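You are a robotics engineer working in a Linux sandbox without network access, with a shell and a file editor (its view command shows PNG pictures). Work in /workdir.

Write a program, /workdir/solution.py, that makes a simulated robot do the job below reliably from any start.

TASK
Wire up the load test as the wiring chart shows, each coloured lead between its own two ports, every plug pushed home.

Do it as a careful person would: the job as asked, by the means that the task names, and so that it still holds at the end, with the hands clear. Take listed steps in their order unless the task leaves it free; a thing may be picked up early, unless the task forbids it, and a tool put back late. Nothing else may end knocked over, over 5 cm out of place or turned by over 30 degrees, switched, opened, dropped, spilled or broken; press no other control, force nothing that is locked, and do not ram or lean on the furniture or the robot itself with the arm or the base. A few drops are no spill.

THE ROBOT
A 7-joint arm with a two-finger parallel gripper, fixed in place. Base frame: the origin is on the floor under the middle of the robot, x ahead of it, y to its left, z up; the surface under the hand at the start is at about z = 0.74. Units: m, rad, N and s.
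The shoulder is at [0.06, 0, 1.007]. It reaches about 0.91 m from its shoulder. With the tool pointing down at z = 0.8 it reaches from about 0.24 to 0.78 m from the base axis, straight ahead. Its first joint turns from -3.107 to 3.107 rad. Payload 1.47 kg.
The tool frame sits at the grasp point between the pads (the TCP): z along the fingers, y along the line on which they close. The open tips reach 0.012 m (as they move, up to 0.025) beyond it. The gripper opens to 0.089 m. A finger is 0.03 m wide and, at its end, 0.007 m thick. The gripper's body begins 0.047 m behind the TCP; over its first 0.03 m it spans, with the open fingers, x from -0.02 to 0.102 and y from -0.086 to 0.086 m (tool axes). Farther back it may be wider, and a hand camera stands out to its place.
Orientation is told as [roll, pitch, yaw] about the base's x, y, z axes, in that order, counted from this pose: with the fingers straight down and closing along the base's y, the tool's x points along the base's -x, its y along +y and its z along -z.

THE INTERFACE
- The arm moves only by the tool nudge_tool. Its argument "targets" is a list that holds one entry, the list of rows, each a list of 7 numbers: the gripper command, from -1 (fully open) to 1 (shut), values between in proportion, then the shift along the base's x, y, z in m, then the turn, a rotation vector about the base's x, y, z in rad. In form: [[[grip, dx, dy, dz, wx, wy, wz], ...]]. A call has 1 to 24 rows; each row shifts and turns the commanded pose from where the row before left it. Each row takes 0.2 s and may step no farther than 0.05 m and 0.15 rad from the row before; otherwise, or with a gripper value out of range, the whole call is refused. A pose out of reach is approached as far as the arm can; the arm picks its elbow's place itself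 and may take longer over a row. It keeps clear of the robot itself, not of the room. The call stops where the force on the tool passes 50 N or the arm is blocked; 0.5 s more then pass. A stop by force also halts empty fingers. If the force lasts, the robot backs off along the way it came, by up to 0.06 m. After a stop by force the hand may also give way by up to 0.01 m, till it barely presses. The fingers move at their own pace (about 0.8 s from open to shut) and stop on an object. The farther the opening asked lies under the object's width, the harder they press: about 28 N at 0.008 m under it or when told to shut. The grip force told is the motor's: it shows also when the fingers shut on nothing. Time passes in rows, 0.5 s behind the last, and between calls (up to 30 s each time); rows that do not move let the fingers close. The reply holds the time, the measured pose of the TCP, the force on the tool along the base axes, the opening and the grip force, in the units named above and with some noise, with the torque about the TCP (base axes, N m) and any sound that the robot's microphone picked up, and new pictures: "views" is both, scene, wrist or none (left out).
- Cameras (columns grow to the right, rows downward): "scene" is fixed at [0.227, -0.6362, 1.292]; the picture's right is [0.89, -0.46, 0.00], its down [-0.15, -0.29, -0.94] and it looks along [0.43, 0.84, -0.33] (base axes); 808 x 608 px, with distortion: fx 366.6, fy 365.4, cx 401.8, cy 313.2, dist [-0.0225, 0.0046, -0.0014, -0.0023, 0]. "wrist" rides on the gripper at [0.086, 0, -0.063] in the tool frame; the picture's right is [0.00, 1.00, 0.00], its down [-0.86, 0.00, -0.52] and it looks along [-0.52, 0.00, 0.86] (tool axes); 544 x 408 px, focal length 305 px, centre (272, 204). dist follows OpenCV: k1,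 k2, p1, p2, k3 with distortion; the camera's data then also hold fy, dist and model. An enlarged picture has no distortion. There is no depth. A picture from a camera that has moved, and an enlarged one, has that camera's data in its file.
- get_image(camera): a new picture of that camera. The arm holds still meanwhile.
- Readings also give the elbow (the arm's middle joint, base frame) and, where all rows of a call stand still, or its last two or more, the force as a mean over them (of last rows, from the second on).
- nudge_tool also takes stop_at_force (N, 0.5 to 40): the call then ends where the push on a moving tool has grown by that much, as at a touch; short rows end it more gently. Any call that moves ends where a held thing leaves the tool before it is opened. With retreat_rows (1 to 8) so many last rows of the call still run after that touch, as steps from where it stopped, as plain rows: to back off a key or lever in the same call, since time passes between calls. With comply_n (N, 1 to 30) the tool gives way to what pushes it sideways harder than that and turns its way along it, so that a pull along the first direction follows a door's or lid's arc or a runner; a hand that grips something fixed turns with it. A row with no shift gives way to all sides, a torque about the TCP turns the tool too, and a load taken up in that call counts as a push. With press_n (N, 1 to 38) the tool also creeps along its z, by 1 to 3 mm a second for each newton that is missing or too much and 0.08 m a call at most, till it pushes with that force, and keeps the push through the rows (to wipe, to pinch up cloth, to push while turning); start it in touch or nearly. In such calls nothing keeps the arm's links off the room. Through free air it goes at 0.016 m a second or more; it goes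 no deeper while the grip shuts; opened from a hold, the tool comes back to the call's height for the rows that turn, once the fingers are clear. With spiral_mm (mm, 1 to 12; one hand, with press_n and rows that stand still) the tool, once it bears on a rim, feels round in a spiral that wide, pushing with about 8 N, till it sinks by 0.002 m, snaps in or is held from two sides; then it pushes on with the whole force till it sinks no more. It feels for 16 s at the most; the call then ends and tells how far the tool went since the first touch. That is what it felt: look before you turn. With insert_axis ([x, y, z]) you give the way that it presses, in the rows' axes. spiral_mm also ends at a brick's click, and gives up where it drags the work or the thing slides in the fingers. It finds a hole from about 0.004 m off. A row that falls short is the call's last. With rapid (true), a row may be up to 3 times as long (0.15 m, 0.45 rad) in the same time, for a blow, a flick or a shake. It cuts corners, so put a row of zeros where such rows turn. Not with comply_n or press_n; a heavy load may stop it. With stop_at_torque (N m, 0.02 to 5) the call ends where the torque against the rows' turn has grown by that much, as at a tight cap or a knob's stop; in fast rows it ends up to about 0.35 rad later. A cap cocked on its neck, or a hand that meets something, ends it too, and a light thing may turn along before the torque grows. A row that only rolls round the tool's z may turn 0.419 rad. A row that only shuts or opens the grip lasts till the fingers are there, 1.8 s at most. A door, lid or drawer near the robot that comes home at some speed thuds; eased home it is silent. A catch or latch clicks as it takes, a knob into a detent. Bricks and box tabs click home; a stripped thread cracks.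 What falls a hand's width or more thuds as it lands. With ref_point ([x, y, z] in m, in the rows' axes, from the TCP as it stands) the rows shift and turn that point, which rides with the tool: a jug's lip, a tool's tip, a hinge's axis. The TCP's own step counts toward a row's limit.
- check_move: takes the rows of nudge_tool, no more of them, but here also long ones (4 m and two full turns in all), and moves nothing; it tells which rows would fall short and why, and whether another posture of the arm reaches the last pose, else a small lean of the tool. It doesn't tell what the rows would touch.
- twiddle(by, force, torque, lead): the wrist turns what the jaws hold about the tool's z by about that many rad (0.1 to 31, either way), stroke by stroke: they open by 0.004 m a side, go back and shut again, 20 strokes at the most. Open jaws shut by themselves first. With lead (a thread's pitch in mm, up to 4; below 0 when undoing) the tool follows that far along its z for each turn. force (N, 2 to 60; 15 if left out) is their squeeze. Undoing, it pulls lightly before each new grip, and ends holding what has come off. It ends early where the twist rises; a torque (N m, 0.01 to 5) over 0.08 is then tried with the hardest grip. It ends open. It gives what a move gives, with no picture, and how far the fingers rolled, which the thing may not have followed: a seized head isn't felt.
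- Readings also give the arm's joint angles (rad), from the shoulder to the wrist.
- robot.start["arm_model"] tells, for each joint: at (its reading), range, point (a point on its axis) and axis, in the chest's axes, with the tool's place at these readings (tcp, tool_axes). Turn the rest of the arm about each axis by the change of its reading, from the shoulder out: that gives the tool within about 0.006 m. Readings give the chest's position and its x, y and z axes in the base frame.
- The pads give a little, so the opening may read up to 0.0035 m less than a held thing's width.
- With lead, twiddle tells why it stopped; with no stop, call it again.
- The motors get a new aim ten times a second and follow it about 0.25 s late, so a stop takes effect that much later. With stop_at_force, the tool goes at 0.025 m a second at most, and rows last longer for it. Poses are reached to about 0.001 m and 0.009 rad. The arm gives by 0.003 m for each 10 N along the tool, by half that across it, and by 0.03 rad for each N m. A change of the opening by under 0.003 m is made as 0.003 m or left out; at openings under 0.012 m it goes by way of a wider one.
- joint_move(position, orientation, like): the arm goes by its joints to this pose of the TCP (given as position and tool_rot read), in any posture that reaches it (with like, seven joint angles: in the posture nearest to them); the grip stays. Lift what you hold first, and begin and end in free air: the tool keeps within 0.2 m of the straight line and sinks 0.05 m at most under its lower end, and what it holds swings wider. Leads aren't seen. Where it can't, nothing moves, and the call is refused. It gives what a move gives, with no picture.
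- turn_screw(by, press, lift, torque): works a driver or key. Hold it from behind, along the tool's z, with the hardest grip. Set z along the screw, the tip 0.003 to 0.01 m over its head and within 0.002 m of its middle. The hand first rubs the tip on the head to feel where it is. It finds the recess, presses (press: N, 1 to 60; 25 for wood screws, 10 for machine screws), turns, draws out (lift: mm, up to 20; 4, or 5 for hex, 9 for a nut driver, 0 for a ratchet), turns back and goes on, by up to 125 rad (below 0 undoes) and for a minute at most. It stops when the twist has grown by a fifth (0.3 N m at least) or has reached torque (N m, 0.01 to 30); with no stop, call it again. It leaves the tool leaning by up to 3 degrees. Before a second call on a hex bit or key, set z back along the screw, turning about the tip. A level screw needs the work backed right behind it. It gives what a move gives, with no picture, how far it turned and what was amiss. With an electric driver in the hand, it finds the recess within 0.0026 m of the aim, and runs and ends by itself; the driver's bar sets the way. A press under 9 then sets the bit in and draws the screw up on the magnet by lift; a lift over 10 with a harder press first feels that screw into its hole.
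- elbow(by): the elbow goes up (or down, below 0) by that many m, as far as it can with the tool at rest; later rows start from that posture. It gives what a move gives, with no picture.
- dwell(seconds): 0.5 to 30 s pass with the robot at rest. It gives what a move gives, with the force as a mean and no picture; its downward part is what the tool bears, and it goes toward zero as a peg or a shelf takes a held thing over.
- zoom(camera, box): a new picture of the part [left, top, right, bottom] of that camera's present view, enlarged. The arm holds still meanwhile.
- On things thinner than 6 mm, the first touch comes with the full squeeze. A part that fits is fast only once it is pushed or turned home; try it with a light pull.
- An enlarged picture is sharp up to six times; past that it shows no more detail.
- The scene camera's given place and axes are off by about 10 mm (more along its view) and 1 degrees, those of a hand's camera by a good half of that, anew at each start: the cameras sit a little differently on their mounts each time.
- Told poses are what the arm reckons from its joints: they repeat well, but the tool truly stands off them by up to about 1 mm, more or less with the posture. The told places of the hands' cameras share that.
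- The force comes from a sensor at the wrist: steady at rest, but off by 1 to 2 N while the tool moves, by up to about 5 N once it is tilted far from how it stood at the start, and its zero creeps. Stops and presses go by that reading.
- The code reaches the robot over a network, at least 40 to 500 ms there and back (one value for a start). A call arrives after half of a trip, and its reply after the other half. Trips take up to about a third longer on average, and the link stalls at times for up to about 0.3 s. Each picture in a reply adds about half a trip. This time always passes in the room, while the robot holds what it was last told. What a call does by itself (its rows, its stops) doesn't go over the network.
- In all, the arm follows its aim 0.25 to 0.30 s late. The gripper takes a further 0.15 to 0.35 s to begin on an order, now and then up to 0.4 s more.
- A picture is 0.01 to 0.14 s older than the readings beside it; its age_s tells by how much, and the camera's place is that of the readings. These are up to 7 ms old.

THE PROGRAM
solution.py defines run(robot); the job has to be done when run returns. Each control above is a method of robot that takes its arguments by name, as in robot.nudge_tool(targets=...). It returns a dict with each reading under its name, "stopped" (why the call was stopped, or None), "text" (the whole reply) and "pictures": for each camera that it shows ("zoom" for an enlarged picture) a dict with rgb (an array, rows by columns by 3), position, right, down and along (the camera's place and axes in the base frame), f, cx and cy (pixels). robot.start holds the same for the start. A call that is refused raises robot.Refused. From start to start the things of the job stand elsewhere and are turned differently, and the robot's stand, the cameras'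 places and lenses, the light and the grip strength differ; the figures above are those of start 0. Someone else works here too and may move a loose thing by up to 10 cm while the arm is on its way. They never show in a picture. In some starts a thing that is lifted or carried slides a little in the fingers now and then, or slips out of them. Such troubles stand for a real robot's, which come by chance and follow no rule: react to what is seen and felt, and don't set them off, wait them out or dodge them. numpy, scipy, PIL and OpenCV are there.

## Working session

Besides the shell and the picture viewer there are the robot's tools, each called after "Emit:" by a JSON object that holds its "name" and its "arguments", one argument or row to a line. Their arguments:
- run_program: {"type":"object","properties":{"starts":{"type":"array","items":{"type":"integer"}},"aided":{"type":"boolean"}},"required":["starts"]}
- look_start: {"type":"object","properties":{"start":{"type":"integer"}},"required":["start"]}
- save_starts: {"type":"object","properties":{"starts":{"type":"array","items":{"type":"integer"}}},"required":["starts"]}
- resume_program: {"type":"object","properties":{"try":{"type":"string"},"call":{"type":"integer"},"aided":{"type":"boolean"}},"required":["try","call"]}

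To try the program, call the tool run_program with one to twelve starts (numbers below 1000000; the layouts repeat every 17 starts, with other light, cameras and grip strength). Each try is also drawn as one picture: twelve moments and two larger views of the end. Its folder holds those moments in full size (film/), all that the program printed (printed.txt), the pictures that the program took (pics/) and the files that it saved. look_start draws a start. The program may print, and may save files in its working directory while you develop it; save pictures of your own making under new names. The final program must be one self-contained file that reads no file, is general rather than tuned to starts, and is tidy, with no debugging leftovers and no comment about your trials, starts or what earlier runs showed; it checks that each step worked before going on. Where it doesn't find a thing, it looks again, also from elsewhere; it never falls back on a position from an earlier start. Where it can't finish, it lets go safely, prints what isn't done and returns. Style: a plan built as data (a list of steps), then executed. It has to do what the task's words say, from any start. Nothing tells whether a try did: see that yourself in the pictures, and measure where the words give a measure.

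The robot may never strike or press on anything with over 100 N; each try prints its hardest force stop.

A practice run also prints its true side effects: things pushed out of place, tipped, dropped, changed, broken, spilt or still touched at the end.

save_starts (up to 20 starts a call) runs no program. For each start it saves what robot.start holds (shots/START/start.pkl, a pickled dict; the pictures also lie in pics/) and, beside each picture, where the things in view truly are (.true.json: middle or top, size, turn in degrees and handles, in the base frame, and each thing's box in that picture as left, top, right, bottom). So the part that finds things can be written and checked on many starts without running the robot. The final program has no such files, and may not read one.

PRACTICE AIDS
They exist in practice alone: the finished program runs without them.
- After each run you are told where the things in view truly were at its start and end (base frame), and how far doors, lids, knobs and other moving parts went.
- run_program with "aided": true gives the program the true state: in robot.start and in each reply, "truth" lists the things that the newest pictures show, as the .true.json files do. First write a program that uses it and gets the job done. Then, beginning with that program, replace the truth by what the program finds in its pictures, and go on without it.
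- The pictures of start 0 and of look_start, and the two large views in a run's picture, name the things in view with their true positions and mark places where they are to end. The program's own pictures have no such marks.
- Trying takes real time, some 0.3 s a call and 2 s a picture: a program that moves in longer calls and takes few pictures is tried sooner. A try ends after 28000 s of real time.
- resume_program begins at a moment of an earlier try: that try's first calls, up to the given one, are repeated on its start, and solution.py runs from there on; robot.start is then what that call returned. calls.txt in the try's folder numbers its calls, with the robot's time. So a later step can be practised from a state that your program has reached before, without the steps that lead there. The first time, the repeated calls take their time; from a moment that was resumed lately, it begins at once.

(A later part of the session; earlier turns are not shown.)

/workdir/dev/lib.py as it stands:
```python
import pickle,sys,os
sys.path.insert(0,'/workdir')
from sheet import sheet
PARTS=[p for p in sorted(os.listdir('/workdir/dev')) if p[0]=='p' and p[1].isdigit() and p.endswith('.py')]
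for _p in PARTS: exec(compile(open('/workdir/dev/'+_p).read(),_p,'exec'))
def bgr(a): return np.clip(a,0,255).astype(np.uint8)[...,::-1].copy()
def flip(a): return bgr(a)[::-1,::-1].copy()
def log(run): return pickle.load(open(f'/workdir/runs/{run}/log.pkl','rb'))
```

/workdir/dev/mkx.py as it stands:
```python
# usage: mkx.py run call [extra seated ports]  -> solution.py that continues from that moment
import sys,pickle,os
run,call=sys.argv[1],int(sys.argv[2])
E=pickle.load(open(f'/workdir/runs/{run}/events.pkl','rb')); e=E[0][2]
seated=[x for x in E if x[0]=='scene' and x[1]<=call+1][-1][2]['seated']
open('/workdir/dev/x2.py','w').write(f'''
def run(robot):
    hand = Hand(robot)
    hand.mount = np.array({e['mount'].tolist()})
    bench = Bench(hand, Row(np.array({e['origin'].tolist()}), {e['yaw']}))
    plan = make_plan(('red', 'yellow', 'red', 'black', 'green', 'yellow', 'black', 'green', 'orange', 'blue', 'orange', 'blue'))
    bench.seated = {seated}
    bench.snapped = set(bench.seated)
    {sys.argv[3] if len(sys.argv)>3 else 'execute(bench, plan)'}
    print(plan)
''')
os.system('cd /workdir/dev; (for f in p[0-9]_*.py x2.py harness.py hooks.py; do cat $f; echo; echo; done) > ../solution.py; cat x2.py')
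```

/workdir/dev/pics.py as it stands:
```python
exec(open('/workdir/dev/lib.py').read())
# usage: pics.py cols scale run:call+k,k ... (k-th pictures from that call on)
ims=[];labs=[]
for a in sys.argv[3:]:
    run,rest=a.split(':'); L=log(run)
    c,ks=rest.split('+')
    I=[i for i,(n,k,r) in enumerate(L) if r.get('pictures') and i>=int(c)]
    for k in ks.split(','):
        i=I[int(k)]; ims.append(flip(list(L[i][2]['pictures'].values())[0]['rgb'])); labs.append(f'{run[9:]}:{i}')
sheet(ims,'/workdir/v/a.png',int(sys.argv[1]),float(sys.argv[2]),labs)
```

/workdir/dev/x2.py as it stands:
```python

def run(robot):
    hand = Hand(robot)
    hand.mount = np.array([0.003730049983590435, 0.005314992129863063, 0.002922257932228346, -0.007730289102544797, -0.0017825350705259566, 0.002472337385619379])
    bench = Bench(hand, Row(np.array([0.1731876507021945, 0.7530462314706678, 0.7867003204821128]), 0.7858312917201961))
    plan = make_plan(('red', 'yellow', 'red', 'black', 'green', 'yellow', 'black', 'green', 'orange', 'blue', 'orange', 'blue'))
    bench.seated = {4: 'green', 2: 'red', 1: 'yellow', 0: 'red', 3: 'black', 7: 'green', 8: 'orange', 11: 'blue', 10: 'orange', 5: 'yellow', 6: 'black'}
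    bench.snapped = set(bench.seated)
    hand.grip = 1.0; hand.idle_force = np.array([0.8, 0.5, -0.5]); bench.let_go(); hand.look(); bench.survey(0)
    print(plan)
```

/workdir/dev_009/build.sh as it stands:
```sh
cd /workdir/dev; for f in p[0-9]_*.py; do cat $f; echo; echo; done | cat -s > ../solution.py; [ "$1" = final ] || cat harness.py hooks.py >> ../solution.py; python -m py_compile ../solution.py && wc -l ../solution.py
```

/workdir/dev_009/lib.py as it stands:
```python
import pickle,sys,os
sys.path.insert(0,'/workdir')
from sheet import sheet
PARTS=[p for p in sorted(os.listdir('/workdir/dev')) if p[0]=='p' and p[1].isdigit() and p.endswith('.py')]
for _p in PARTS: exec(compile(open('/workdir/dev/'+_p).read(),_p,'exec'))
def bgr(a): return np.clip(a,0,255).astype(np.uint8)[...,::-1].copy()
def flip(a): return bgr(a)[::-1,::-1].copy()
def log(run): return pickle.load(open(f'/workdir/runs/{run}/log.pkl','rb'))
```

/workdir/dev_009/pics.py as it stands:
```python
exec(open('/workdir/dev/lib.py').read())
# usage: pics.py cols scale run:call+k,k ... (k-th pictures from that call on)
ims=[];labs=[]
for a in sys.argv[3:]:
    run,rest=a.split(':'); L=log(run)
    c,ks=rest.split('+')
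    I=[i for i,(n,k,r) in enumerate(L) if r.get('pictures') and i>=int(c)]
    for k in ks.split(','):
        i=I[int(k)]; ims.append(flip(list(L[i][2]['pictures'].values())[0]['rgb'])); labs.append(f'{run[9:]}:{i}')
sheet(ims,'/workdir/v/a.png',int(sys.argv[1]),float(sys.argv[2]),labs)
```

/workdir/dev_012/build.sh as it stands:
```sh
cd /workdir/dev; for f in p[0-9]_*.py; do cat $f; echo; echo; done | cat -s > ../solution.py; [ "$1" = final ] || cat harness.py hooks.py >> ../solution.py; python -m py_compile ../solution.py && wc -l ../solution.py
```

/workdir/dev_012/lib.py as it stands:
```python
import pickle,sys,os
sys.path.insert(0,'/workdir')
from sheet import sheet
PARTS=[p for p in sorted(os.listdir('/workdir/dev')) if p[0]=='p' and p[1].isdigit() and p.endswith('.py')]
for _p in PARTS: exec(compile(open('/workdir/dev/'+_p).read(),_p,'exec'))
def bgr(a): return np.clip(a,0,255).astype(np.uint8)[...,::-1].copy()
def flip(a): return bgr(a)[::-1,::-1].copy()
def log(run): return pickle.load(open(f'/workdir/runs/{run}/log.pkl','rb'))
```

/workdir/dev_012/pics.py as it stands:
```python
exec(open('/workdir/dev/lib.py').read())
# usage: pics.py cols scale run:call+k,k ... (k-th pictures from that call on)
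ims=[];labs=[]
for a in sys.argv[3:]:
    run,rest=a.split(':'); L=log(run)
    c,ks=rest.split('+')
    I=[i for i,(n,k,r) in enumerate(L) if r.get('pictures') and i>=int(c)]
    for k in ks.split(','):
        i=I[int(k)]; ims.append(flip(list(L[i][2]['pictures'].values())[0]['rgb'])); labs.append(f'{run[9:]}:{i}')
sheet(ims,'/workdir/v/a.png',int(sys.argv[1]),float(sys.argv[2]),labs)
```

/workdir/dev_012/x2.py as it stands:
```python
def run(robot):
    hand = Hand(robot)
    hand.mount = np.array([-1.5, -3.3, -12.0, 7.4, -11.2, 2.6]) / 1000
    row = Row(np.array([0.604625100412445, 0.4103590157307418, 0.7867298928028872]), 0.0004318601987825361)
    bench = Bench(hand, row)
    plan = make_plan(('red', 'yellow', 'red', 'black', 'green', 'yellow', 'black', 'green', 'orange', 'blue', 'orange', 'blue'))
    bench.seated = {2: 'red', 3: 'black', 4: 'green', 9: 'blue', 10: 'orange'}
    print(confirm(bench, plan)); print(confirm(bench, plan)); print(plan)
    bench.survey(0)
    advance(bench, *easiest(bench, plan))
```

```bash
cd /workdir; head -24 runs/026_start62/out.txt | cut -c1-220; python dev/pics.py 1 1.2 026_start62:0+1
```

```text
>> row [0.1731876507021945, 0.7530462314706678, 0.7867003204821128] 0.7858312917201961 mount [3.7, 5.3, 2.9, -7.7, -1.8, 2.5]
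   [1] t=1381.1 nudge [0. 0. 0.]  -> [0.3862, 0.249, 0.766] [-0.003, -0.049, 1.66] F[3.9, 1.8, 0.4] o0.0196 g0.0 q7=2.061 ez=1.2839  mean force: [3.3, 1.62, 0.55]
   [2] t=1383.0 nudge [ 0.  0. 30.] {'stop_at_force': 7.0} -> [0.3855, 0.2485, 0.7956] [-0.003, -0.049, 1.66] F[3.0, 1.3, -0.6] o0.0196 g0.1 q7=2.063 ez=1.293 
   [3] t=1386.2 nudge [ 0.   0.  64.4] {'stop_at_force': 7.0} -> [0.3867, 0.2484, 0.8598] [-0.007, -0.053, 1.662] F[6.6, 3.0, -2.9] o0.0196 g0.0 q7=2.063 ez=1.302 
   [4] t=1387.8 nudge [23.   9.9  0. ] {'stop_at_force': 7.0} -> [0.4082, 0.258, 0.8605] [-0.002, -0.049, 1.66] F[0.8, 0.2, -0.4] o0.0196 g0.0 q7=2.061 ez=1.2988 
   [5] t=1389.2 nudge [0. 0. 0.]  -> [0.4081, 0.258, 0.8604] [-0.002, -0.049, 1.66] F[0.5, 0.2, 0.0] o0.0496 g0.1 q7=2.061 ez=1.2989  mean force: [0.62, 0.33, -0.08]
   [6] t=1390.6 nudge [0. 0. 0.]  -> [0.4081, 0.258, 0.8604] [-0.002, -0.049, 1.66] F[0.9, 0.3, -0.1] o0.0888 g0.0 q7=2.061 ez=1.2989  mean force: [0.64, 0.32, -0.06]
   [7] t=1394.8 nudge [ 0.   0.  89.6] {'stop_at_force': 7.0} -> [0.408, 0.258, 0.9506] [-0.004, -0.049, 1.66] F[0.5, 0.2, -0.2] o0.0888 g0.2 q7=2.068 ez=1.3039 
   [8] t=1396.0 dwell  {'seconds': 0.5} -> [0.4079, 0.258, 0.9503] [-0.002, -0.049, 1.66] F[0.4, 0.5, -0.1] o0.0888 g0.1 q7=2.068 ez=1.3039  mean force: [0.58, 0.39, -0.12]
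   [9] get_image  
   [10] t=1398.3 nudge [ 146.6 -142.    43.8]  -> [0.5538, 0.1161, 0.9944] [0.002, 0.107, 0.784] F[1.2, 0.4, -0.4] o0.0888 g0.0 q7=2.615 ez=1.2849 
   [11] t=1399.4 dwell  {'seconds': 0.5} -> [0.554, 0.116, 0.9939] [0.0, 0.105, 0.785] F[1.0, 0.4, -0.2] o0.0888 g0.1 q7=2.613 ez=1.286  mean force: [0.88, 0.47, -0.12]
   [12] get_image  
   [13] t=1401.0 nudge [-49.1 148.5   0.2]  -> [0.5051, 0.2637, 0.9946] [-0.002, 0.107, 0.785] F[1.3, 0.2, -0.2] o0.0888 g0.0 q7=2.915 ez=1.2799 
   [14] t=1402.1 dwell  {'seconds': 0.5} -> [0.5047, 0.2639, 0.9944] [0.0, 0.105, 0.785] F[0.8, 0.4, -0.2] o0.0888 g0.1 q7=2.913 ez=1.2808  mean force: [0.86, 0.41, -0.2]
   [15] get_image  
   [16] t=1404.1 nudge [-186.    69.7   -0.3]  -> [0.3189, 0.3334, 0.9937] [0.0, 0.101, 1.054] F[0.7, 0.5, -0.2] o0.0888 g0.0 q7=2.993 ez=1.304 
   [17] t=1405.2 dwell  {'seconds': 0.5} -> [0.3189, 0.3334, 0.9937] [0.0, 0.103, 1.053] F[1.0, 0.4, 0.0] o0.0888 g0.0 q7=2.993 ez=1.3039  mean force: [0.92, 0.32, -0.1]
   [18] get_image  
   [19] t=1412.7 joint  {'position': [0.2064804486279626, 0.32885175713343967, 1.007], 'orientation': [0.0, -0.15, 0.701749282116878], 'like': [1.151749282116878, -0.3, 0.0, 2.2, 0.0, 1.0, -2.7]} -> [0.2067, 0.3289, 1.00
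   [20] t=1414.4 nudge [ 71.8 161.7 -13.2]  -> [0.2791, 0.491, 0.9941] [-0.003, 0.104, 0.787] F[0.9, 0.6, 0.1] o0.0888 g0.0 q7=-2.798 ez=1.272 
   [21] t=1415.4 dwell  {'seconds': 0.5} -> [0.279, 0.4906, 0.9942] [-0.003, 0.104, 0.787] F[0.9, 0.6, -0.3] o0.0888 g0.1 q7=-2.798 ez=1.272  mean force: [0.87, 0.52, -0.19]
   [22] get_image  
   [23] t=1417.6 nudge [-1.702e+02  5.650e+01 -1.000e-01]  -> [0.1083, 0.5466, 0.9945] [0.005, 0.101, 0.787] F[1.0, 0.1, -0.3] o0.0888 g0.1 q7=-2.454 ez=1.269 
```

View /workdir/v/a.png

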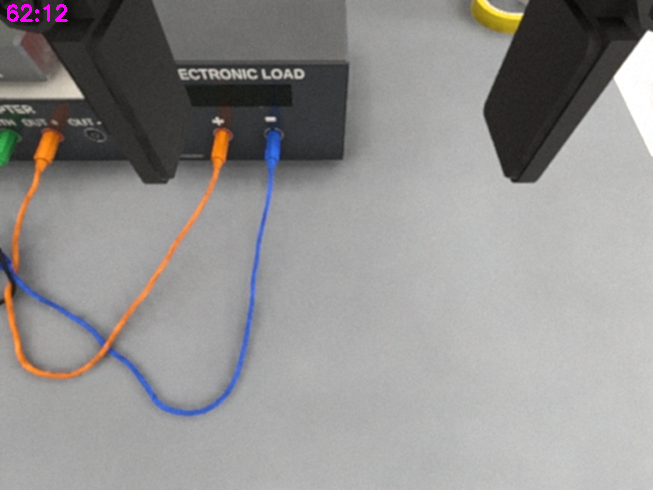

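```bash
cd /workdir && python dev/mkx.py 025_start57 784 'globals()["MOST_ROUNDS"] = 16; execute(bench, plan)' | tail -4
```

```text
    bench.seated = {2: 'red', 4: 'green', 11: 'blue', 10: 'orange', 5: 'yellow', 0: 'red', 7: 'green', 1: 'yellow', 6: 'black', 9: 'blue'}
    bench.snapped = set(bench.seated)
    globals()["MOST_ROUNDS"] = 16; execute(bench, plan)
    print(plan)
```

Emit:
{"name": "resume_program", "arguments": {
  "try": "025_start57",
  "call": 784
}}

```text
start 57: the program ran to its end; ended at 2074 s after 467 calls; force stops 0; side effects: none; picture: runs/027_start57/film.png
truly, at the start (base frame, m): red lead middle [0.393, 0.358, 0.742]; red plug middle [0.52, 0.421, 0.746], turned -77.0 degrees; red plug middle [0.535, 0.355, 0.746], turned -78.0 degrees; yellow lead middle [0.346, 0.588, 0.742]; yellow plug middle [0.483, 0.551, 0.746], turned -119.0 degrees; yellow plug middle [0.451, 0.491, 0.746], turned -119.0 degrees; black lead middle [0.405, 0.05, 0.744]; black plug middle [0.542, 0.085, 0.746], turned -93.0 degrees; black plug middle [0.539, 0.017, 0.746], turned -93.0 degrees; green lead middle [0.377, 0.15, 0.742]; green plug middle [0.501, 0.22, 0.746], turned -74.0 degrees; green plug middle [0.519, 0.155, 0.746], turned -74.0 degrees; orange lead middle [0.42, -0.266, 0.742]; orange plug middle [0.551, -0.21, 0.746], turned -80.0 degrees; orange plug middle [0.562, -0.277, 0.746], turned -80.0 degrees; blue lead middle [0.302, -0.008, 0.742]
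truly, at the end (base frame, m): red lead middle [0.463, 0.419, 0.758]; red plug middle [0.593, 0.51, 0.786], turned -90.0 degrees; red plug middle [0.591, 0.365, 0.786], turned -90.0 degrees; yellow lead middle [0.474, 0.32, 0.762]; yellow plug middle [0.593, 0.46, 0.786], turned -90.0 degrees; yellow plug middle [0.592, 0.189, 0.786], turned -90.0 degrees; black lead middle [0.512, 0.185, 0.773]; black plug middle [0.591, 0.319, 0.786], turned -89.0 degrees; black plug middle [0.592, 0.147, 0.786], turned -90.0 degrees; green lead middle [0.464, 0.194, 0.755]; green plug middle [0.592, 0.275, 0.786], turned -90.0 degrees; green plug middle [0.592, 0.105, 0.786], turned -91.0 degrees; orange lead middle [0.491, -0.007, 0.785]; orange plug middle [0.591, 0.063, 0.786], turned -79.0 degrees; orange plug middle [0.592, -0.105, 0.786], turned -90.0 degrees; blue lead middle [0.517, 0.004, 0.77]
```

```bash
cd /workdir; python dev/rep.py 027_start57 | cut -c1-300; python dev/pics.py 3 1 027_start57:425+0,1,2,3,4,5
```

```text
== 027_start57 steps 9 shifts 4 SEATED 12 gaps [0.5, 0.5, 1.5, 1.0, 0.5, 0.5, 0.0, 0.5, 2.5, 1.5, 0.5, 1.0] real 980
ora8  #21  shift TUG shift [458,62] -> [489,167] 83 dz0.9 dz-1.1 the lead lies where the hand cannot take it
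ora8  #60  shift [421,119] 91 -> [437,81] -5 (5,0.02,12) dz4.2 dz2.6
ora8  #97  the plug is not where it was seen
ora8  #130 (444,78,6) y50 m0.10 dz-2.9 t24 o12.3 shift [446,133] 0 -> [446,93] 0 putdown the plug has moved in the jaws
bla3  #178  shift [234,106] 48 -> [204,106] 0 (15,0.02,3) dz0.4 dz-1.3
bla3  #213 (208,106,4) y21 m0.07 landed 24.0 dz-0.3 dz-0.3 t15 o12.3 I2 [-0.3,-0.6,-0.3] -0.4 P-0.0,-0.1,0.68 S fr6 F18 d17.5 r0.7 u0.0 G1.0
ora8  #276  shift TUG shift [458,78] -> [517,171] 50 dz4.9 the lead is not in the jaws
ora8  #307 (429,79,10) y15 m0.07 landed 24.0 dz-5.7 dz-5.7 t28 o12.3 I2 [4.0,1.6,-3.3] -7.3 P0.0,0.0,0.27 U fr0 F15 d-1.0 r-0.8 u-0.2 I2 [0.9,-0.6,-1.5] -2.8 P0.0,0.0,0.43 U fr0 F18 d4.9 r-0.9 u-3.9 shift [449,129] 0 -> [449,183] 0 (50,0.014,21) dz0.3 the plug has moved in the jaws
ora8  #387 (454,187,0) y33 m0.08 dz0.4 t8 o12.3 I2 [0.8,0.4,1.1] 1.3 P0.1,-0.9,0.78 S fr3 F10 d16.1 r0.0 u-0.8 G2.5
```

View /workdir/v/a.png

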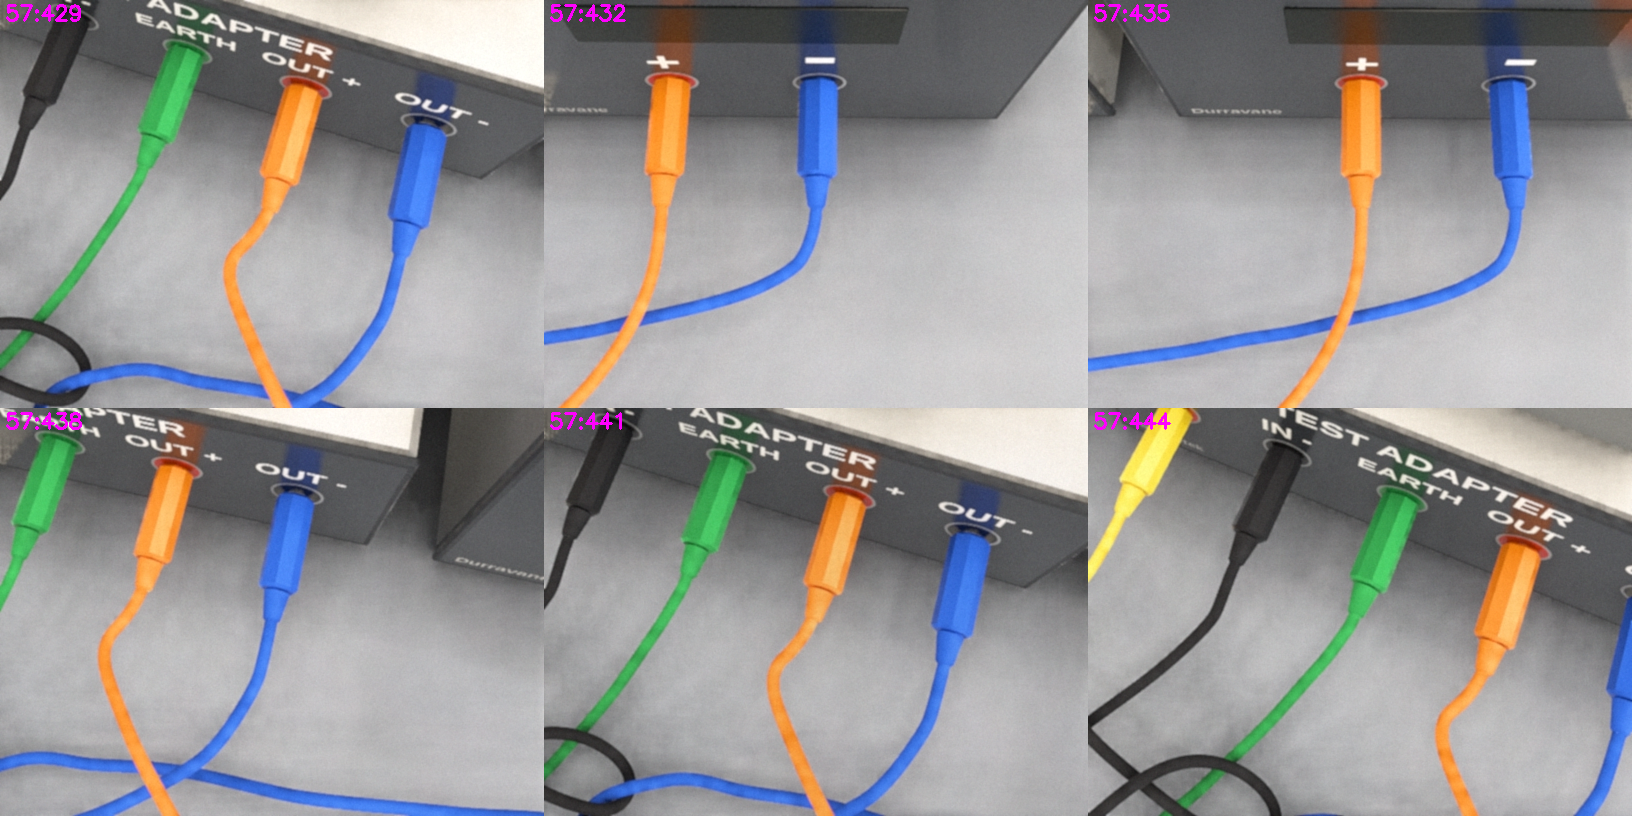

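```bash
cd /workdir && bash dev/build.sh && mkdir -p dev_028 && cp dev/p[0-9]_*.py dev/hooks.py dev_028/ && awk 'length>120{print FILENAME": "FNR}' dev/p[0-9]_*.py
```

```text
1453 ../solution.py
```

Emit:
{"name": "run_program", "arguments": {
  "starts": [67,68,71,72,73,74,76,77,78,79,81,82]
}}

```text
start 67: the program ran to its end; ended at 1823 s after 999 calls; force stops 0; side effects: none; picture: runs/028_start67/film.png
truly, at the start (base frame, m): red lead middle [0.343, 0.3, 0.742]; red plug middle [0.484, 0.313, 0.746], turned -99.0 degrees; red plug middle [0.474, 0.246, 0.746], turned -99.0 degrees; yellow lead middle [0.324, 0.427, 0.742]; yellow plug middle [0.464, 0.451, 0.746], turned -94.0 degrees; yellow plug middle [0.46, 0.383, 0.746], turned -94.0 degrees; black lead middle [0.395, 0.032, 0.742]; black plug middle [0.537, 0.032, 0.746], turned -104.0 degrees; black plug middle [0.521, -0.034, 0.746], turned -104.0 degrees; green lead middle [0.348, 0.124, 0.742]; green plug middle [0.489, 0.146, 0.746], turned -95.0 degrees; green plug middle [0.483, 0.078, 0.746], turned -95.0 degrees; orange lead middle [0.325, -0.234, 0.742]; orange plug middle [0.453, -0.171, 0.746], turned -78.0 degrees; orange plug middle [0.468, -0.238, 0.746], turned -78.0 degrees; blue lead middle [0.399, -0.152, 0.743]
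truly, at the end (base frame, m): red lead middle [0.464, 0.315, 0.76]; red plug middle [0.592, 0.41, 0.786], turned -90.0 degrees; red plug middle [0.592, 0.265, 0.786], turned -90.0 degrees; yellow lead middle [0.473, 0.224, 0.765]; yellow plug middle [0.592, 0.36, 0.786], turned -90.0 degrees; yellow plug middle [0.592, 0.089, 0.786], turned -90.0 degrees; black lead middle [0.461, 0.137, 0.761]; black plug middle [0.592, 0.22, 0.786], turned -90.0 degrees; black plug middle [0.591, 0.047, 0.786], turned -90.0 degrees; green lead middle [0.462, 0.094, 0.76]; green plug middle [0.592, 0.175, 0.786], turned -90.0 degrees; green plug middle [0.592, 0.005, 0.786], turned -90.0 degrees; orange lead middle [0.463, -0.137, 0.762]; orange plug middle [0.592, -0.037, 0.786], turned -90.0 degrees; orange plug middle [0.592, -0.205, 0.786], turned -90.0 degrees; blue lead middle [0.462, -0.159, 0.762]

start 68: the program ran to its end; ended at 1401 s after 884 calls; force stops 0; side effects: none; picture: runs/028_start68/film.png
truly, at the start (base frame, m): red lead middle [0.355, 0.283, 0.742]; red plug middle [0.398, 0.419, 0.746], turned -31.0 degrees; red plug middle [0.456, 0.383, 0.746], turned -31.0 degrees; yellow lead middle [0.223, 0.435, 0.742]; yellow plug middle [0.313, 0.545, 0.746], turned -53.0 degrees; yellow plug middle [0.354, 0.491, 0.746], turned -53.0 degrees; black lead middle [0.501, 0.144, 0.742]; black plug middle [0.59, 0.255, 0.746], turned -52.0 degrees; black plug middle [0.631, 0.201, 0.746], turned -52.0 degrees; green lead middle [0.404, 0.202, 0.742]; green plug middle [0.488, 0.317, 0.746], turned -50.0 degrees; green plug middle [0.532, 0.264, 0.746], turned -50.0 degrees; orange lead middle [0.688, -0.087, 0.742]; orange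 plug middle [0.739, 0.047, 0.746], turned -35.0 degrees; orange plug middle [0.795, 0.008, 0.746], turned -35.0 degrees; blue lead middle [0.584, 0.017, 0.742]
truly, at the end (base frame, m): red lead middle [0.334, 0.417, 0.761]; red plug middle [0.443, 0.465, 0.786], turned -45.0 degrees; red plug middle [0.34, 0.567, 0.786], turned -45.0 degrees; yellow lead middle [0.391, 0.366, 0.771]; yellow plug middle [0.568, 0.34, 0.786], turned -45.0 degrees; yellow plug middle [0.376, 0.532, 0.786], turned -45.0 degrees; black lead middle [0.446, 0.276, 0.765]; black plug middle [0.474, 0.432, 0.786], turned -45.0 degrees; black plug middle [0.597, 0.311, 0.786], turned -45.0 degrees; green lead middle [0.467, 0.269, 0.754]; green plug middle [0.507, 0.401, 0.786], turned -45.0 degrees; green plug middle [0.627, 0.281, 0.786], turned -45.0 degrees; orange lead middle [0.639, 0.087, 0.761]; orange plug middle [0.656, 0.251, 0.786], turned -45.0 degrees; orange plug middle [0.776, 0.133, 0.786], turned -45.0 degrees; blue lead middle [0.65, 0.074, 0.762]

start 71: the program ran to its end; ended at 1329 s after 813 calls; force stops 0; side effects: none; picture: runs/028_start71/film.png
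truly, at the start (base frame, m): red lead middle [0.211, 0.442, 0.742]; red plug middle [0.274, 0.562, 0.746], turned -35.0 degrees; red plug middle [0.335, 0.525, 0.746], turned -46.0 degrees; yellow lead middle [0.137, 0.499, 0.742]; yellow plug middle [0.163, 0.639, 0.746], turned -21.0 degrees; yellow plug middle [0.224, 0.611, 0.746], turned -25.0 degrees; black lead middle [0.28, 0.282, 0.743]; black plug middle [0.38, 0.382, 0.746], turned -57.0 degrees; black plug middle [0.417, 0.324, 0.746], turned -60.0 degrees; green lead middle [0.263, 0.362, 0.743]; green plug middle [0.337, 0.485, 0.746], turned -44.0 degrees; green plug middle [0.384, 0.436, 0.746], turned -45.0 degrees; orange lead middle [0.596, -0.02, 0.742]; orange plug middle [0.604, 0.122, 0.746], turned -17.0 degrees; orange plug middle [0.669, 0.102, 0.746], turned -17.0 degrees; blue lead middle [0.401, 0.118, 0.742]
truly, at the end (base frame, m): red lead middle [0.168, 0.553, 0.761]; red plug middle [0.199, 0.708, 0.786], turned -45.0 degrees; red plug middle [0.301, 0.606, 0.786], turned -45.0 degrees; yellow lead middle [0.245, 0.496, 0.765]; yellow plug middle [0.235, 0.673, 0.786], turned -45.0 degrees; yellow plug middle [0.426, 0.482, 0.786], turned -45.0 degrees; black lead middle [0.309, 0.415, 0.76]; black plug middle [0.334, 0.575, 0.786], turned -45.0 degrees; black plug middle [0.456, 0.452, 0.786], turned -45.0 degrees; green lead middle [0.324, 0.4, 0.761]; green plug middle [0.365, 0.543, 0.786], turned -45.0 degrees; green plug middle [0.485, 0.422, 0.786], turned -45.0 degrees; orange lead middle [0.498, 0.248, 0.769]; orange plug middle [0.515, 0.392, 0.786], turned 136.0 degrees; orange plug middle [0.634, 0.274, 0.786], turned -45.0 degrees; blue lead middle [0.502,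 0.229, 0.764]

start 72: the program ran to its end; ended at 1439 s after 809 calls; force stops 0; side effects: none; picture: runs/028_start72/film.png
truly, at the start (base frame, m): red lead middle [0.193, 0.445, 0.744]; red plug middle [0.22, 0.584, 0.746], turned -25.0 degrees; red plug middle [0.281, 0.557, 0.746], turned -23.0 degrees; yellow lead middle [-0.018, 0.563, 0.742]; yellow plug middle [0.115, 0.613, 0.746], turned -83.0 degrees; yellow plug middle [0.123, 0.546, 0.746], turned -83.0 degrees; black lead middle [0.351, 0.245, 0.742]; black plug middle [0.421, 0.369, 0.746], turned -43.0 degrees; black plug middle [0.47, 0.323, 0.746], turned -43.0 degrees; green lead middle [0.2, 0.435, 0.744]; green plug middle [0.318, 0.508, 0.747], turned -66.0 degrees; green plug middle [0.343, 0.452, 0.746], turned -71.0 degrees; orange lead middle [0.44, 0.07, 0.743]; orange plug middle [0.557, 0.15, 0.747], turned -65.0 degrees; orange plug middle [0.582, 0.086, 0.746], turned -70.0 degrees; blue lead middle [0.486, 0.147, 0.743]
truly, at the end (base frame, m): red lead middle [0.196, 0.543, 0.76]; red plug middle [0.199, 0.708, 0.786], turned -45.0 degrees; red plug middle [0.302, 0.606, 0.786], turned -45.0 degrees; yellow lead middle [0.239, 0.502, 0.764]; yellow plug middle [0.234, 0.673, 0.786], turned -45.0 degrees; yellow plug middle [0.426, 0.481, 0.786], turned -45.0 degrees; black lead middle [0.306, 0.417, 0.761]; black plug middle [0.334, 0.575, 0.786], turned -45.0 degrees; black plug middle [0.456, 0.452, 0.786], turned -45.0 degrees; green lead middle [0.322, 0.405, 0.761]; green plug middle [0.366, 0.543, 0.786], turned -45.0 degrees; green plug middle [0.486, 0.423, 0.786], turned -45.0 degrees; orange lead middle [0.491, 0.3, 0.774];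 orange plug middle [0.515, 0.392, 0.786], turned -45.0 degrees; orange plug middle [0.634, 0.274, 0.786], turned -45.0 degrees; blue lead middle [0.505, 0.232, 0.755]

start 73: the program ran to its end; ended at 1746 s after 857 calls; force stops 0; side effects: none; picture: runs/028_start73/film.png
truly, at the start (base frame, m): red lead middle [0.382, 0.285, 0.743]; red plug middle [0.533, 0.332, 0.746], turned -81.0 degrees; red plug middle [0.504, 0.263, 0.746], turned -86.0 degrees; yellow lead middle [0.307, 0.412, 0.742]; yellow plug middle [0.45, 0.409, 0.746], turned -105.0 degrees; yellow plug middle [0.432, 0.344, 0.746], turned -105.0 degrees; black lead middle [0.405, 0.012, 0.744]; black plug middle [0.542, 0.015, 0.747], turned 98.0 degrees; black plug middle [0.525, -0.048, 0.746], turned 62.0 degrees; green lead middle [0.367, 0.197, 0.742]; green plug middle [0.51, 0.188, 0.746], turned -105.0 degrees; green plug middle [0.489, 0.124, 0.746], turned -108.0 degrees; orange lead middle [0.369, -0.319, 0.742]; orange plug middle [0.509, -0.292, 0.746], turned -93.0 degrees; orange plug middle [0.505, -0.36, 0.746], turned -93.0 degrees; blue lead middle [0.411, -0.105, 0.742]
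truly, at the end (base frame, m): red lead middle [0.463, 0.32, 0.759]; red plug middle [0.592, 0.41, 0.786], turned -90.0 degrees; red plug middle [0.592, 0.265, 0.786], turned -90.0 degrees; yellow lead middle [0.474, 0.218, 0.764]; yellow plug middle [0.591, 0.36, 0.786], turned -90.0 degrees; yellow plug middle [0.592, 0.089, 0.786], turned -90.0 degrees; black lead middle [0.48, 0.105, 0.773]; black plug middle [0.592, 0.22, 0.786], turned 90.0 degrees; black plug middle [0.592, 0.047, 0.786], turned 90.0 degrees; green lead middle [0.463, 0.104, 0.766]; green plug middle [0.592, 0.175, 0.786], turned -90.0 degrees; green plug middle [0.592, 0.005, 0.786], turned -90.0 degrees; orange lead middle [0.476, -0.117, 0.772]; orange plug middle [0.592, -0.037, 0.786], turned 91.0 degrees; orange plug middle [0.591, -0.205, 0.786], turned -90.0 degrees; blue lead middle [0.467, -0.177, 0.757]

start 74: the program ran to its end; ended at 1515 s after 935 calls; force stops 0; side effects: none; picture: runs/028_start74/film.png
truly, at the start (base frame, m): red lead middle [0.393, 0.358, 0.742]; red plug middle [0.52, 0.421, 0.746], turned -77.0 degrees; red plug middle [0.535, 0.355, 0.746], turned -78.0 degrees; yellow lead middle [0.346, 0.588, 0.742]; yellow plug middle [0.483, 0.551, 0.746], turned -119.0 degrees; yellow plug middle [0.451, 0.491, 0.746], turned -119.0 degrees; black lead middle [0.405, 0.05, 0.744]; black plug middle [0.542, 0.085, 0.746], turned -93.0 degrees; black plug middle [0.539, 0.017, 0.746], turned -93.0 degrees; green lead middle [0.377, 0.15, 0.742]; green plug middle [0.501, 0.22, 0.746], turned -74.0 degrees; green plug middle [0.519, 0.155, 0.746], turned -74.0 degrees; orange lead middle [0.42, -0.266, 0.742]; orange plug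 middle [0.551, -0.21, 0.746], turned -80.0 degrees; orange plug middle [0.562, -0.277, 0.746], turned -80.0 degrees; blue lead middle [0.302, -0.008, 0.742]
truly, at the end (base frame, m): red lead middle [0.463, 0.416, 0.759]; yellow lead middle [0.473, 0.324, 0.764]; yellow plug middle [0.592, 0.189, 0.786], turned -90.0 degrees; black lead middle [0.501, 0.178, 0.776]; black plug middle [0.592, 0.147, 0.786], turned -90.0 degrees; green lead middle [0.463, 0.2, 0.758]; green plug middle [0.592, 0.275, 0.786], turned -90.0 degrees; green plug middle [0.592, 0.105, 0.786], turned -90.0 degrees; orange lead middle [0.497, 0.01, 0.769]; orange plug middle [0.591, 0.063, 0.786], turned -90.0 degrees; orange plug middle [0.591, -0.105, 0.786], turned -90.0 degrees; blue lead middle [0.487, -0.012, 0.765]; blue plug middle [0.592, 0.021, 0.786], turned -90.0 degrees; blue plug middle [0.592, -0.155, 0.786], turned -91.0 degrees

start 76: the program ran to its end; ended at 1734 s after 931 calls; force stops 0; side effects: none; picture: runs/028_start76/film.png
truly, at the start (base frame, m): red lead middle [0.372, 0.341, 0.742]; red plug middle [0.507, 0.384, 0.746], turned -86.0 degrees; red plug middle [0.512, 0.316, 0.746], turned -86.0 degrees; yellow lead middle [0.374, 0.525, 0.742]; yellow plug middle [0.516, 0.532, 0.746], turned -101.0 degrees; yellow plug middle [0.503, 0.465, 0.746], turned -101.0 degrees; black lead middle [0.391, 0.065, 0.743]; black plug middle [0.528, 0.109, 0.746], turned -86.0 degrees; black plug middle [0.529, 0.041, 0.746], turned -88.0 degrees; green lead middle [0.347, 0.217, 0.742]; green plug middle [0.484, 0.256, 0.746], turned -88.0 degrees; green plug middle [0.486, 0.188, 0.746], turned -88.0 degrees; orange lead middle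 [0.328, -0.128, 0.742]; orange plug middle [0.47, -0.143, 0.746], turned -110.0 degrees; orange plug middle [0.447, -0.207, 0.746], turned -110.0 degrees; blue lead middle [0.308, 0.001, 0.743]
truly, at the end (base frame, m): red lead middle [0.48, 0.411, 0.761]; red plug middle [0.593, 0.365, 0.786], turned -90.0 degrees; red plug middle [0.593, 0.51, 0.786], turned -90.0 degrees; yellow lead middle [0.485, 0.333, 0.773]; yellow plug middle [0.592, 0.189, 0.786], turned -90.0 degrees; yellow plug middle [0.593, 0.46, 0.786], turned -90.0 degrees; black lead middle [0.502, 0.191, 0.768]; black plug middle [0.592, 0.32, 0.786], turned -89.0 degrees; black plug middle [0.592, 0.147, 0.786], turned -90.0 degrees; green lead middle [0.473, 0.206, 0.76]; green plug middle [0.592, 0.275, 0.786], turned -90.0 degrees; green plug middle [0.592, 0.105, 0.786], turned -91.0 degrees; orange lead middle [0.461, -0.031, 0.761]; orange plug middle [0.591, 0.063, 0.786], turned -90.0 degrees; blue lead middle [0.505, 0.0, 0.766]; blue plug middle [0.591, 0.021, 0.786], turned -90.0 degrees

start 77: the program ran to its end; ended at 2592 s after 1450 calls; force stops 1, the hardest at 50 N; side effects: none; picture: runs/028_start77/film.png
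truly, at the start (base frame, m): red lead middle [0.131, 0.354, 0.743]; red plug middle [0.159, 0.498, 0.746], turned -25.0 degrees; red plug middle [0.221, 0.458, 0.747], turned -22.0 degrees; yellow lead middle [0.05, 0.572, 0.742]; yellow plug middle [0.125, 0.693, 0.746], turned -46.0 degrees; yellow plug middle [0.173, 0.644, 0.746], turned -46.0 degrees; black lead middle [0.221, 0.377, 0.743]; black plug middle [0.337, 0.459, 0.746], turned -68.0 degrees; black plug middle [0.362, 0.396, 0.746], turned -68.0 degrees; green lead middle [0.13, 0.505, 0.743]; green plug middle [0.234, 0.599, 0.746], turned -62.0 degrees; green plug middle [0.265, 0.539, 0.746], turned -63.0 degrees; orange lead middle [0.427, 0.125, 0.743]; orange plug middle [0.531, 0.23, 0.746], turned -58.0 degrees; orange plug middle [0.557, 0.165, 0.746], turned -52.0 degrees; blue lead middle [0.403, 0.161, 0.744]
truly, at the end (base frame, m): red lead middle [0.1, 0.664, 0.758]; red plug middle [0.129, 0.78, 0.786], turned -45.0 degrees; red plug middle [0.231, 0.677, 0.786], turned -45.0 degrees; yellow lead middle [0.179, 0.586, 0.759]; yellow plug middle [0.164, 0.744, 0.786], turned -45.0 degrees; yellow plug middle [0.355, 0.552, 0.786], turned -45.0 degrees; black lead middle [0.232, 0.564, 0.774]; black plug middle [0.262, 0.645, 0.786], turned -45.0 degrees; black plug middle [0.385, 0.523, 0.786], turned -45.0 degrees; green lead middle [0.256, 0.551, 0.773]; green plug middle [0.295, 0.613, 0.786], turned -45.0 degrees; green plug middle [0.415, 0.493, 0.786], turned -45.0 degrees; orange lead middle [0.409, 0.313, 0.763]; orange plug middle [0.445, 0.464, 0.786], turned -45.0 degrees; orange plug middle [0.564, 0.345, 0.786], turned -45.0 degrees; blue lead middle [0.438, 0.286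, 0.761]

start 78: the program ran to its end; ended at 2057 s after 1197 calls; force stops 0; side effects: none; picture: runs/028_start78/film.png
truly, at the start (base frame, m): red lead middle [0.362, 0.158, 0.742]; red plug middle [0.464, 0.257, 0.746], turned -60.0 degrees; red plug middle [0.498, 0.198, 0.746], turned -60.0 degrees; yellow lead middle [0.394, 0.313, 0.742]; yellow plug middle [0.509, 0.355, 0.746], turned -61.0 degrees; yellow plug middle [0.542, 0.295, 0.746], turned -61.0 degrees; black lead middle [0.383, -0.044, 0.745]; black plug middle [0.519, 0.001, 0.746], turned -80.0 degrees; black plug middle [0.524, -0.07, 0.746], turned -88.0 degrees; green lead middle [0.389, 0.016, 0.742]; green plug middle [0.494, 0.112, 0.746], turned -61.0 degrees; green plug middle [0.527, 0.052, 0.746], turned -63.0 degrees; orange lead middle [0.342, -0.317, 0.742]; orange plug middle [0.467, -0.247, 0.746], turned -75.0 degrees; orange plug middle [0.485, -0.313, 0.746], turned -75.0 degrees; blue lead middle [0.347, -0.111, 0.743]
truly, at the end (base frame, m): red lead middle [0.459, 0.337, 0.761]; red plug middle [0.592, 0.41, 0.786], turned -90.0 degrees; red plug middle [0.592, 0.265, 0.786], turned -90.0 degrees; yellow lead middle [0.477, 0.24, 0.763]; yellow plug middle [0.592, 0.36, 0.786], turned -90.0 degrees; yellow plug middle [0.592, 0.089, 0.786], turned -90.0 degrees; black lead middle [0.524, 0.074, 0.783]; black plug middle [0.592, 0.22, 0.786], turned -89.0 degrees; black plug middle [0.591, 0.047, 0.786], turned -90.0 degrees; green lead middle [0.519, 0.058, 0.771]; green plug middle [0.592, 0.175, 0.786], turned -89.0 degrees; green plug middle [0.591, 0.005, 0.786], turned -90.0 degrees; orange lead middle [0.478, -0.117, 0.771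]; orange plug middle [0.592, -0.037, 0.786], turned 91.0 degrees; orange plug middle [0.592, -0.205, 0.786], turned -90.0 degrees; blue lead middle [0.517, -0.099, 0.774]

start 79: the program ran to its end; ended at 1561 s after 884 calls; force stops 0; side effects: none; picture: runs/028_start79/film.png
truly, at the start (base frame, m): red lead middle [0.163, 0.474, 0.742]; red plug middle [0.183, 0.613, 0.746], turned -25.0 degrees; red plug middle [0.245, 0.592, 0.746], turned -24.0 degrees; yellow lead middle [0.006, 0.553, 0.742]; yellow plug middle [0.051, 0.688, 0.746], turned -32.0 degrees; yellow plug middle [0.109, 0.652, 0.746], turned -32.0 degrees; black lead middle [0.377, 0.259, 0.743]; black plug middle [0.419, 0.395, 0.746], turned -30.0 degrees; black plug middle [0.478, 0.36, 0.746], turned -34.0 degrees; green lead middle [0.215, 0.458, 0.744]; green plug middle [0.34, 0.528, 0.746], turned -75.0 degrees; green plug middle [0.357, 0.461, 0.746], turned -70.0 degrees; orange lead middle [0.442, 0.03, 0.742]; orange plug middle [0.487, 0.165, 0.746], turned -32.0 degrees; orange plug middle [0.545, 0.129, 0.746], turned -32.0 degrees; blue lead middle [0.413, 0.203, 0.743]
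truly, at the end (base frame, m): red lead middle [0.124, 0.596, 0.761]; red plug middle [0.163, 0.743, 0.786], turned -45.0 degrees; red plug middle [0.267, 0.642, 0.786], turned -45.0 degrees; yellow lead middle [0.218, 0.54, 0.772]; yellow plug middle [0.39, 0.516, 0.786], turned -45.0 degrees; yellow plug middle [0.2, 0.709, 0.786], turned -45.0 degrees; black lead middle [0.34, 0.438, 0.766]; black plug middle [0.299, 0.61, 0.786], turned -44.0 degrees; black plug middle [0.42, 0.486, 0.786], turned -44.0 degrees; green lead middle [0.291, 0.436, 0.757]; green plug middle [0.33, 0.578, 0.786], turned -45.0 degrees; green plug middle [0.451, 0.458, 0.786], turned -45.0 degrees; orange lead middle [0.439, 0.289, 0.76]; orange plug middle [0.479, 0.427, 0.786], turned -45.0 degrees; orange plug middle [0.599, 0.31, 0.786], turned -45.0 degrees; blue lead middle [0.466, 0.279, 0.758]

start 81: the program ran to its end; ended at 1467 s after 924 calls; force stops 0; side effects: none; picture: runs/028_start81/film.png
truly, at the start (base frame, m): red lead middle [0.348, 0.298, 0.743]; red plug middle [0.489, 0.283, 0.746], turned -105.0 degrees; red plug middle [0.466, 0.22, 0.746], turned -110.0 degrees; yellow lead middle [0.38, 0.358, 0.743]; yellow plug middle [0.483, 0.455, 0.746], turned -63.0 degrees; yellow plug middle [0.516, 0.396, 0.746], turned -67.0 degrees; black lead middle [0.408, -0.029, 0.742]; black plug middle [0.529, 0.046, 0.746], turned -72.0 degrees; black plug middle [0.55, -0.019, 0.746], turned -72.0 degrees; green lead middle [0.343, 0.154, 0.742]; green plug middle [0.48, 0.116, 0.746], turned -119.0 degrees; green plug middle [0.447, 0.057, 0.746], turned -119.0 degrees; orange lead middle [0.292, -0.199, 0.742]; orange plug middle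 [0.433, -0.221, 0.746], turned -113.0 degrees; orange plug middle [0.407, -0.284, 0.746], turned -113.0 degrees; blue lead middle [0.37, -0.19, 0.747]
truly, at the end (base frame, m): red lead middle [0.506, 0.315, 0.778]; red plug middle [0.591, 0.265, 0.786], turned -90.0 degrees; red plug middle [0.592, 0.41, 0.786], turned -89.0 degrees; yellow lead middle [0.499, 0.241, 0.782]; yellow plug middle [0.592, 0.36, 0.786], turned -90.0 degrees; yellow plug middle [0.592, 0.089, 0.786], turned 89.0 degrees; black lead middle [0.461, 0.126, 0.762]; black plug middle [0.593, 0.22, 0.786], turned -90.0 degrees; black plug middle [0.592, 0.047, 0.786], turned -90.0 degrees; green lead middle [0.462, 0.104, 0.762]; green plug middle [0.592, 0.175, 0.786], turned -90.0 degrees; green plug middle [0.592, 0.005, 0.786], turned -90.0 degrees; orange lead middle [0.462, -0.134, 0.762]; orange plug middle [0.592, -0.037, 0.786], turned -90.0 degrees; orange plug middle [0.592, -0.205, 0.786], turned -90.0 degrees; blue lead middle [0.462, -0.157, 0.762]

start 82: the program ran to its end; ended at 1660 s after 855 calls; force stops 0; side effects: none; picture: runs/028_start82/film.png
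truly, at the start (base frame, m): red lead middle [0.453, 0.071, 0.742]; red plug middle [0.582, 0.012, 0.746], turned -128.0 degrees; red plug middle [0.54, -0.041, 0.746], turned -128.0 degrees; yellow lead middle [0.37, 0.104, 0.743]; yellow plug middle [0.487, 0.184, 0.746], turned -69.0 degrees; yellow plug middle [0.513, 0.118, 0.747], turned -73.0 degrees; black lead middle [0.432, -0.268, 0.742]; black plug middle [0.574, -0.259, 0.746], turned -100.0 degrees; black plug middle [0.562, -0.326, 0.746], turned -100.0 degrees; green lead middle [0.379, -0.154, 0.742]; green plug middle [0.521, -0.145, 0.746], turned -100.0 degrees; green plug middle [0.509, -0.212, 0.746], turned -100.0 degrees; orange lead middle [0.393, -0.596, 0.742]; orange plug middle [0.513, -0.52, 0.746], turned -71.0 degrees; orange plug middle [0.534, -0.585, 0.746], turned -71.0 degrees; blue lead middle [0.467, -0.442, 0.742]
truly, at the end (base frame, m): red lead middle [0.53, 0.09, 0.761]; red plug middle [0.642, 0.015, 0.786], turned -90.0 degrees; red plug middle [0.642, 0.16, 0.786], turned -90.0 degrees; yellow lead middle [0.53, -0.012, 0.77]; yellow plug middle [0.642, -0.161, 0.786], turned -90.0 degrees; yellow plug middle [0.642, 0.11, 0.786], turned -90.0 degrees; black lead middle [0.51, -0.115, 0.763]; black plug middle [0.641, -0.03, 0.786], turned -90.0 degrees; black plug middle [0.641, -0.203, 0.786], turned -90.0 degrees; green lead middle [0.511, -0.147, 0.761]; green plug middle [0.641, -0.075, 0.786], turned -90.0 degrees; green plug middle [0.641, -0.245, 0.786], turned -90.0 degrees; orange lead middle [0.527, -0.368, 0.772]; orange plug middle [0.642, -0.287, 0.786], turned 91.0 degrees; orange plug middle [0.642, -0.455, 0.786], turned -90.0 degrees; blue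 lead middle [0.511, -0.412, 0.761]
```

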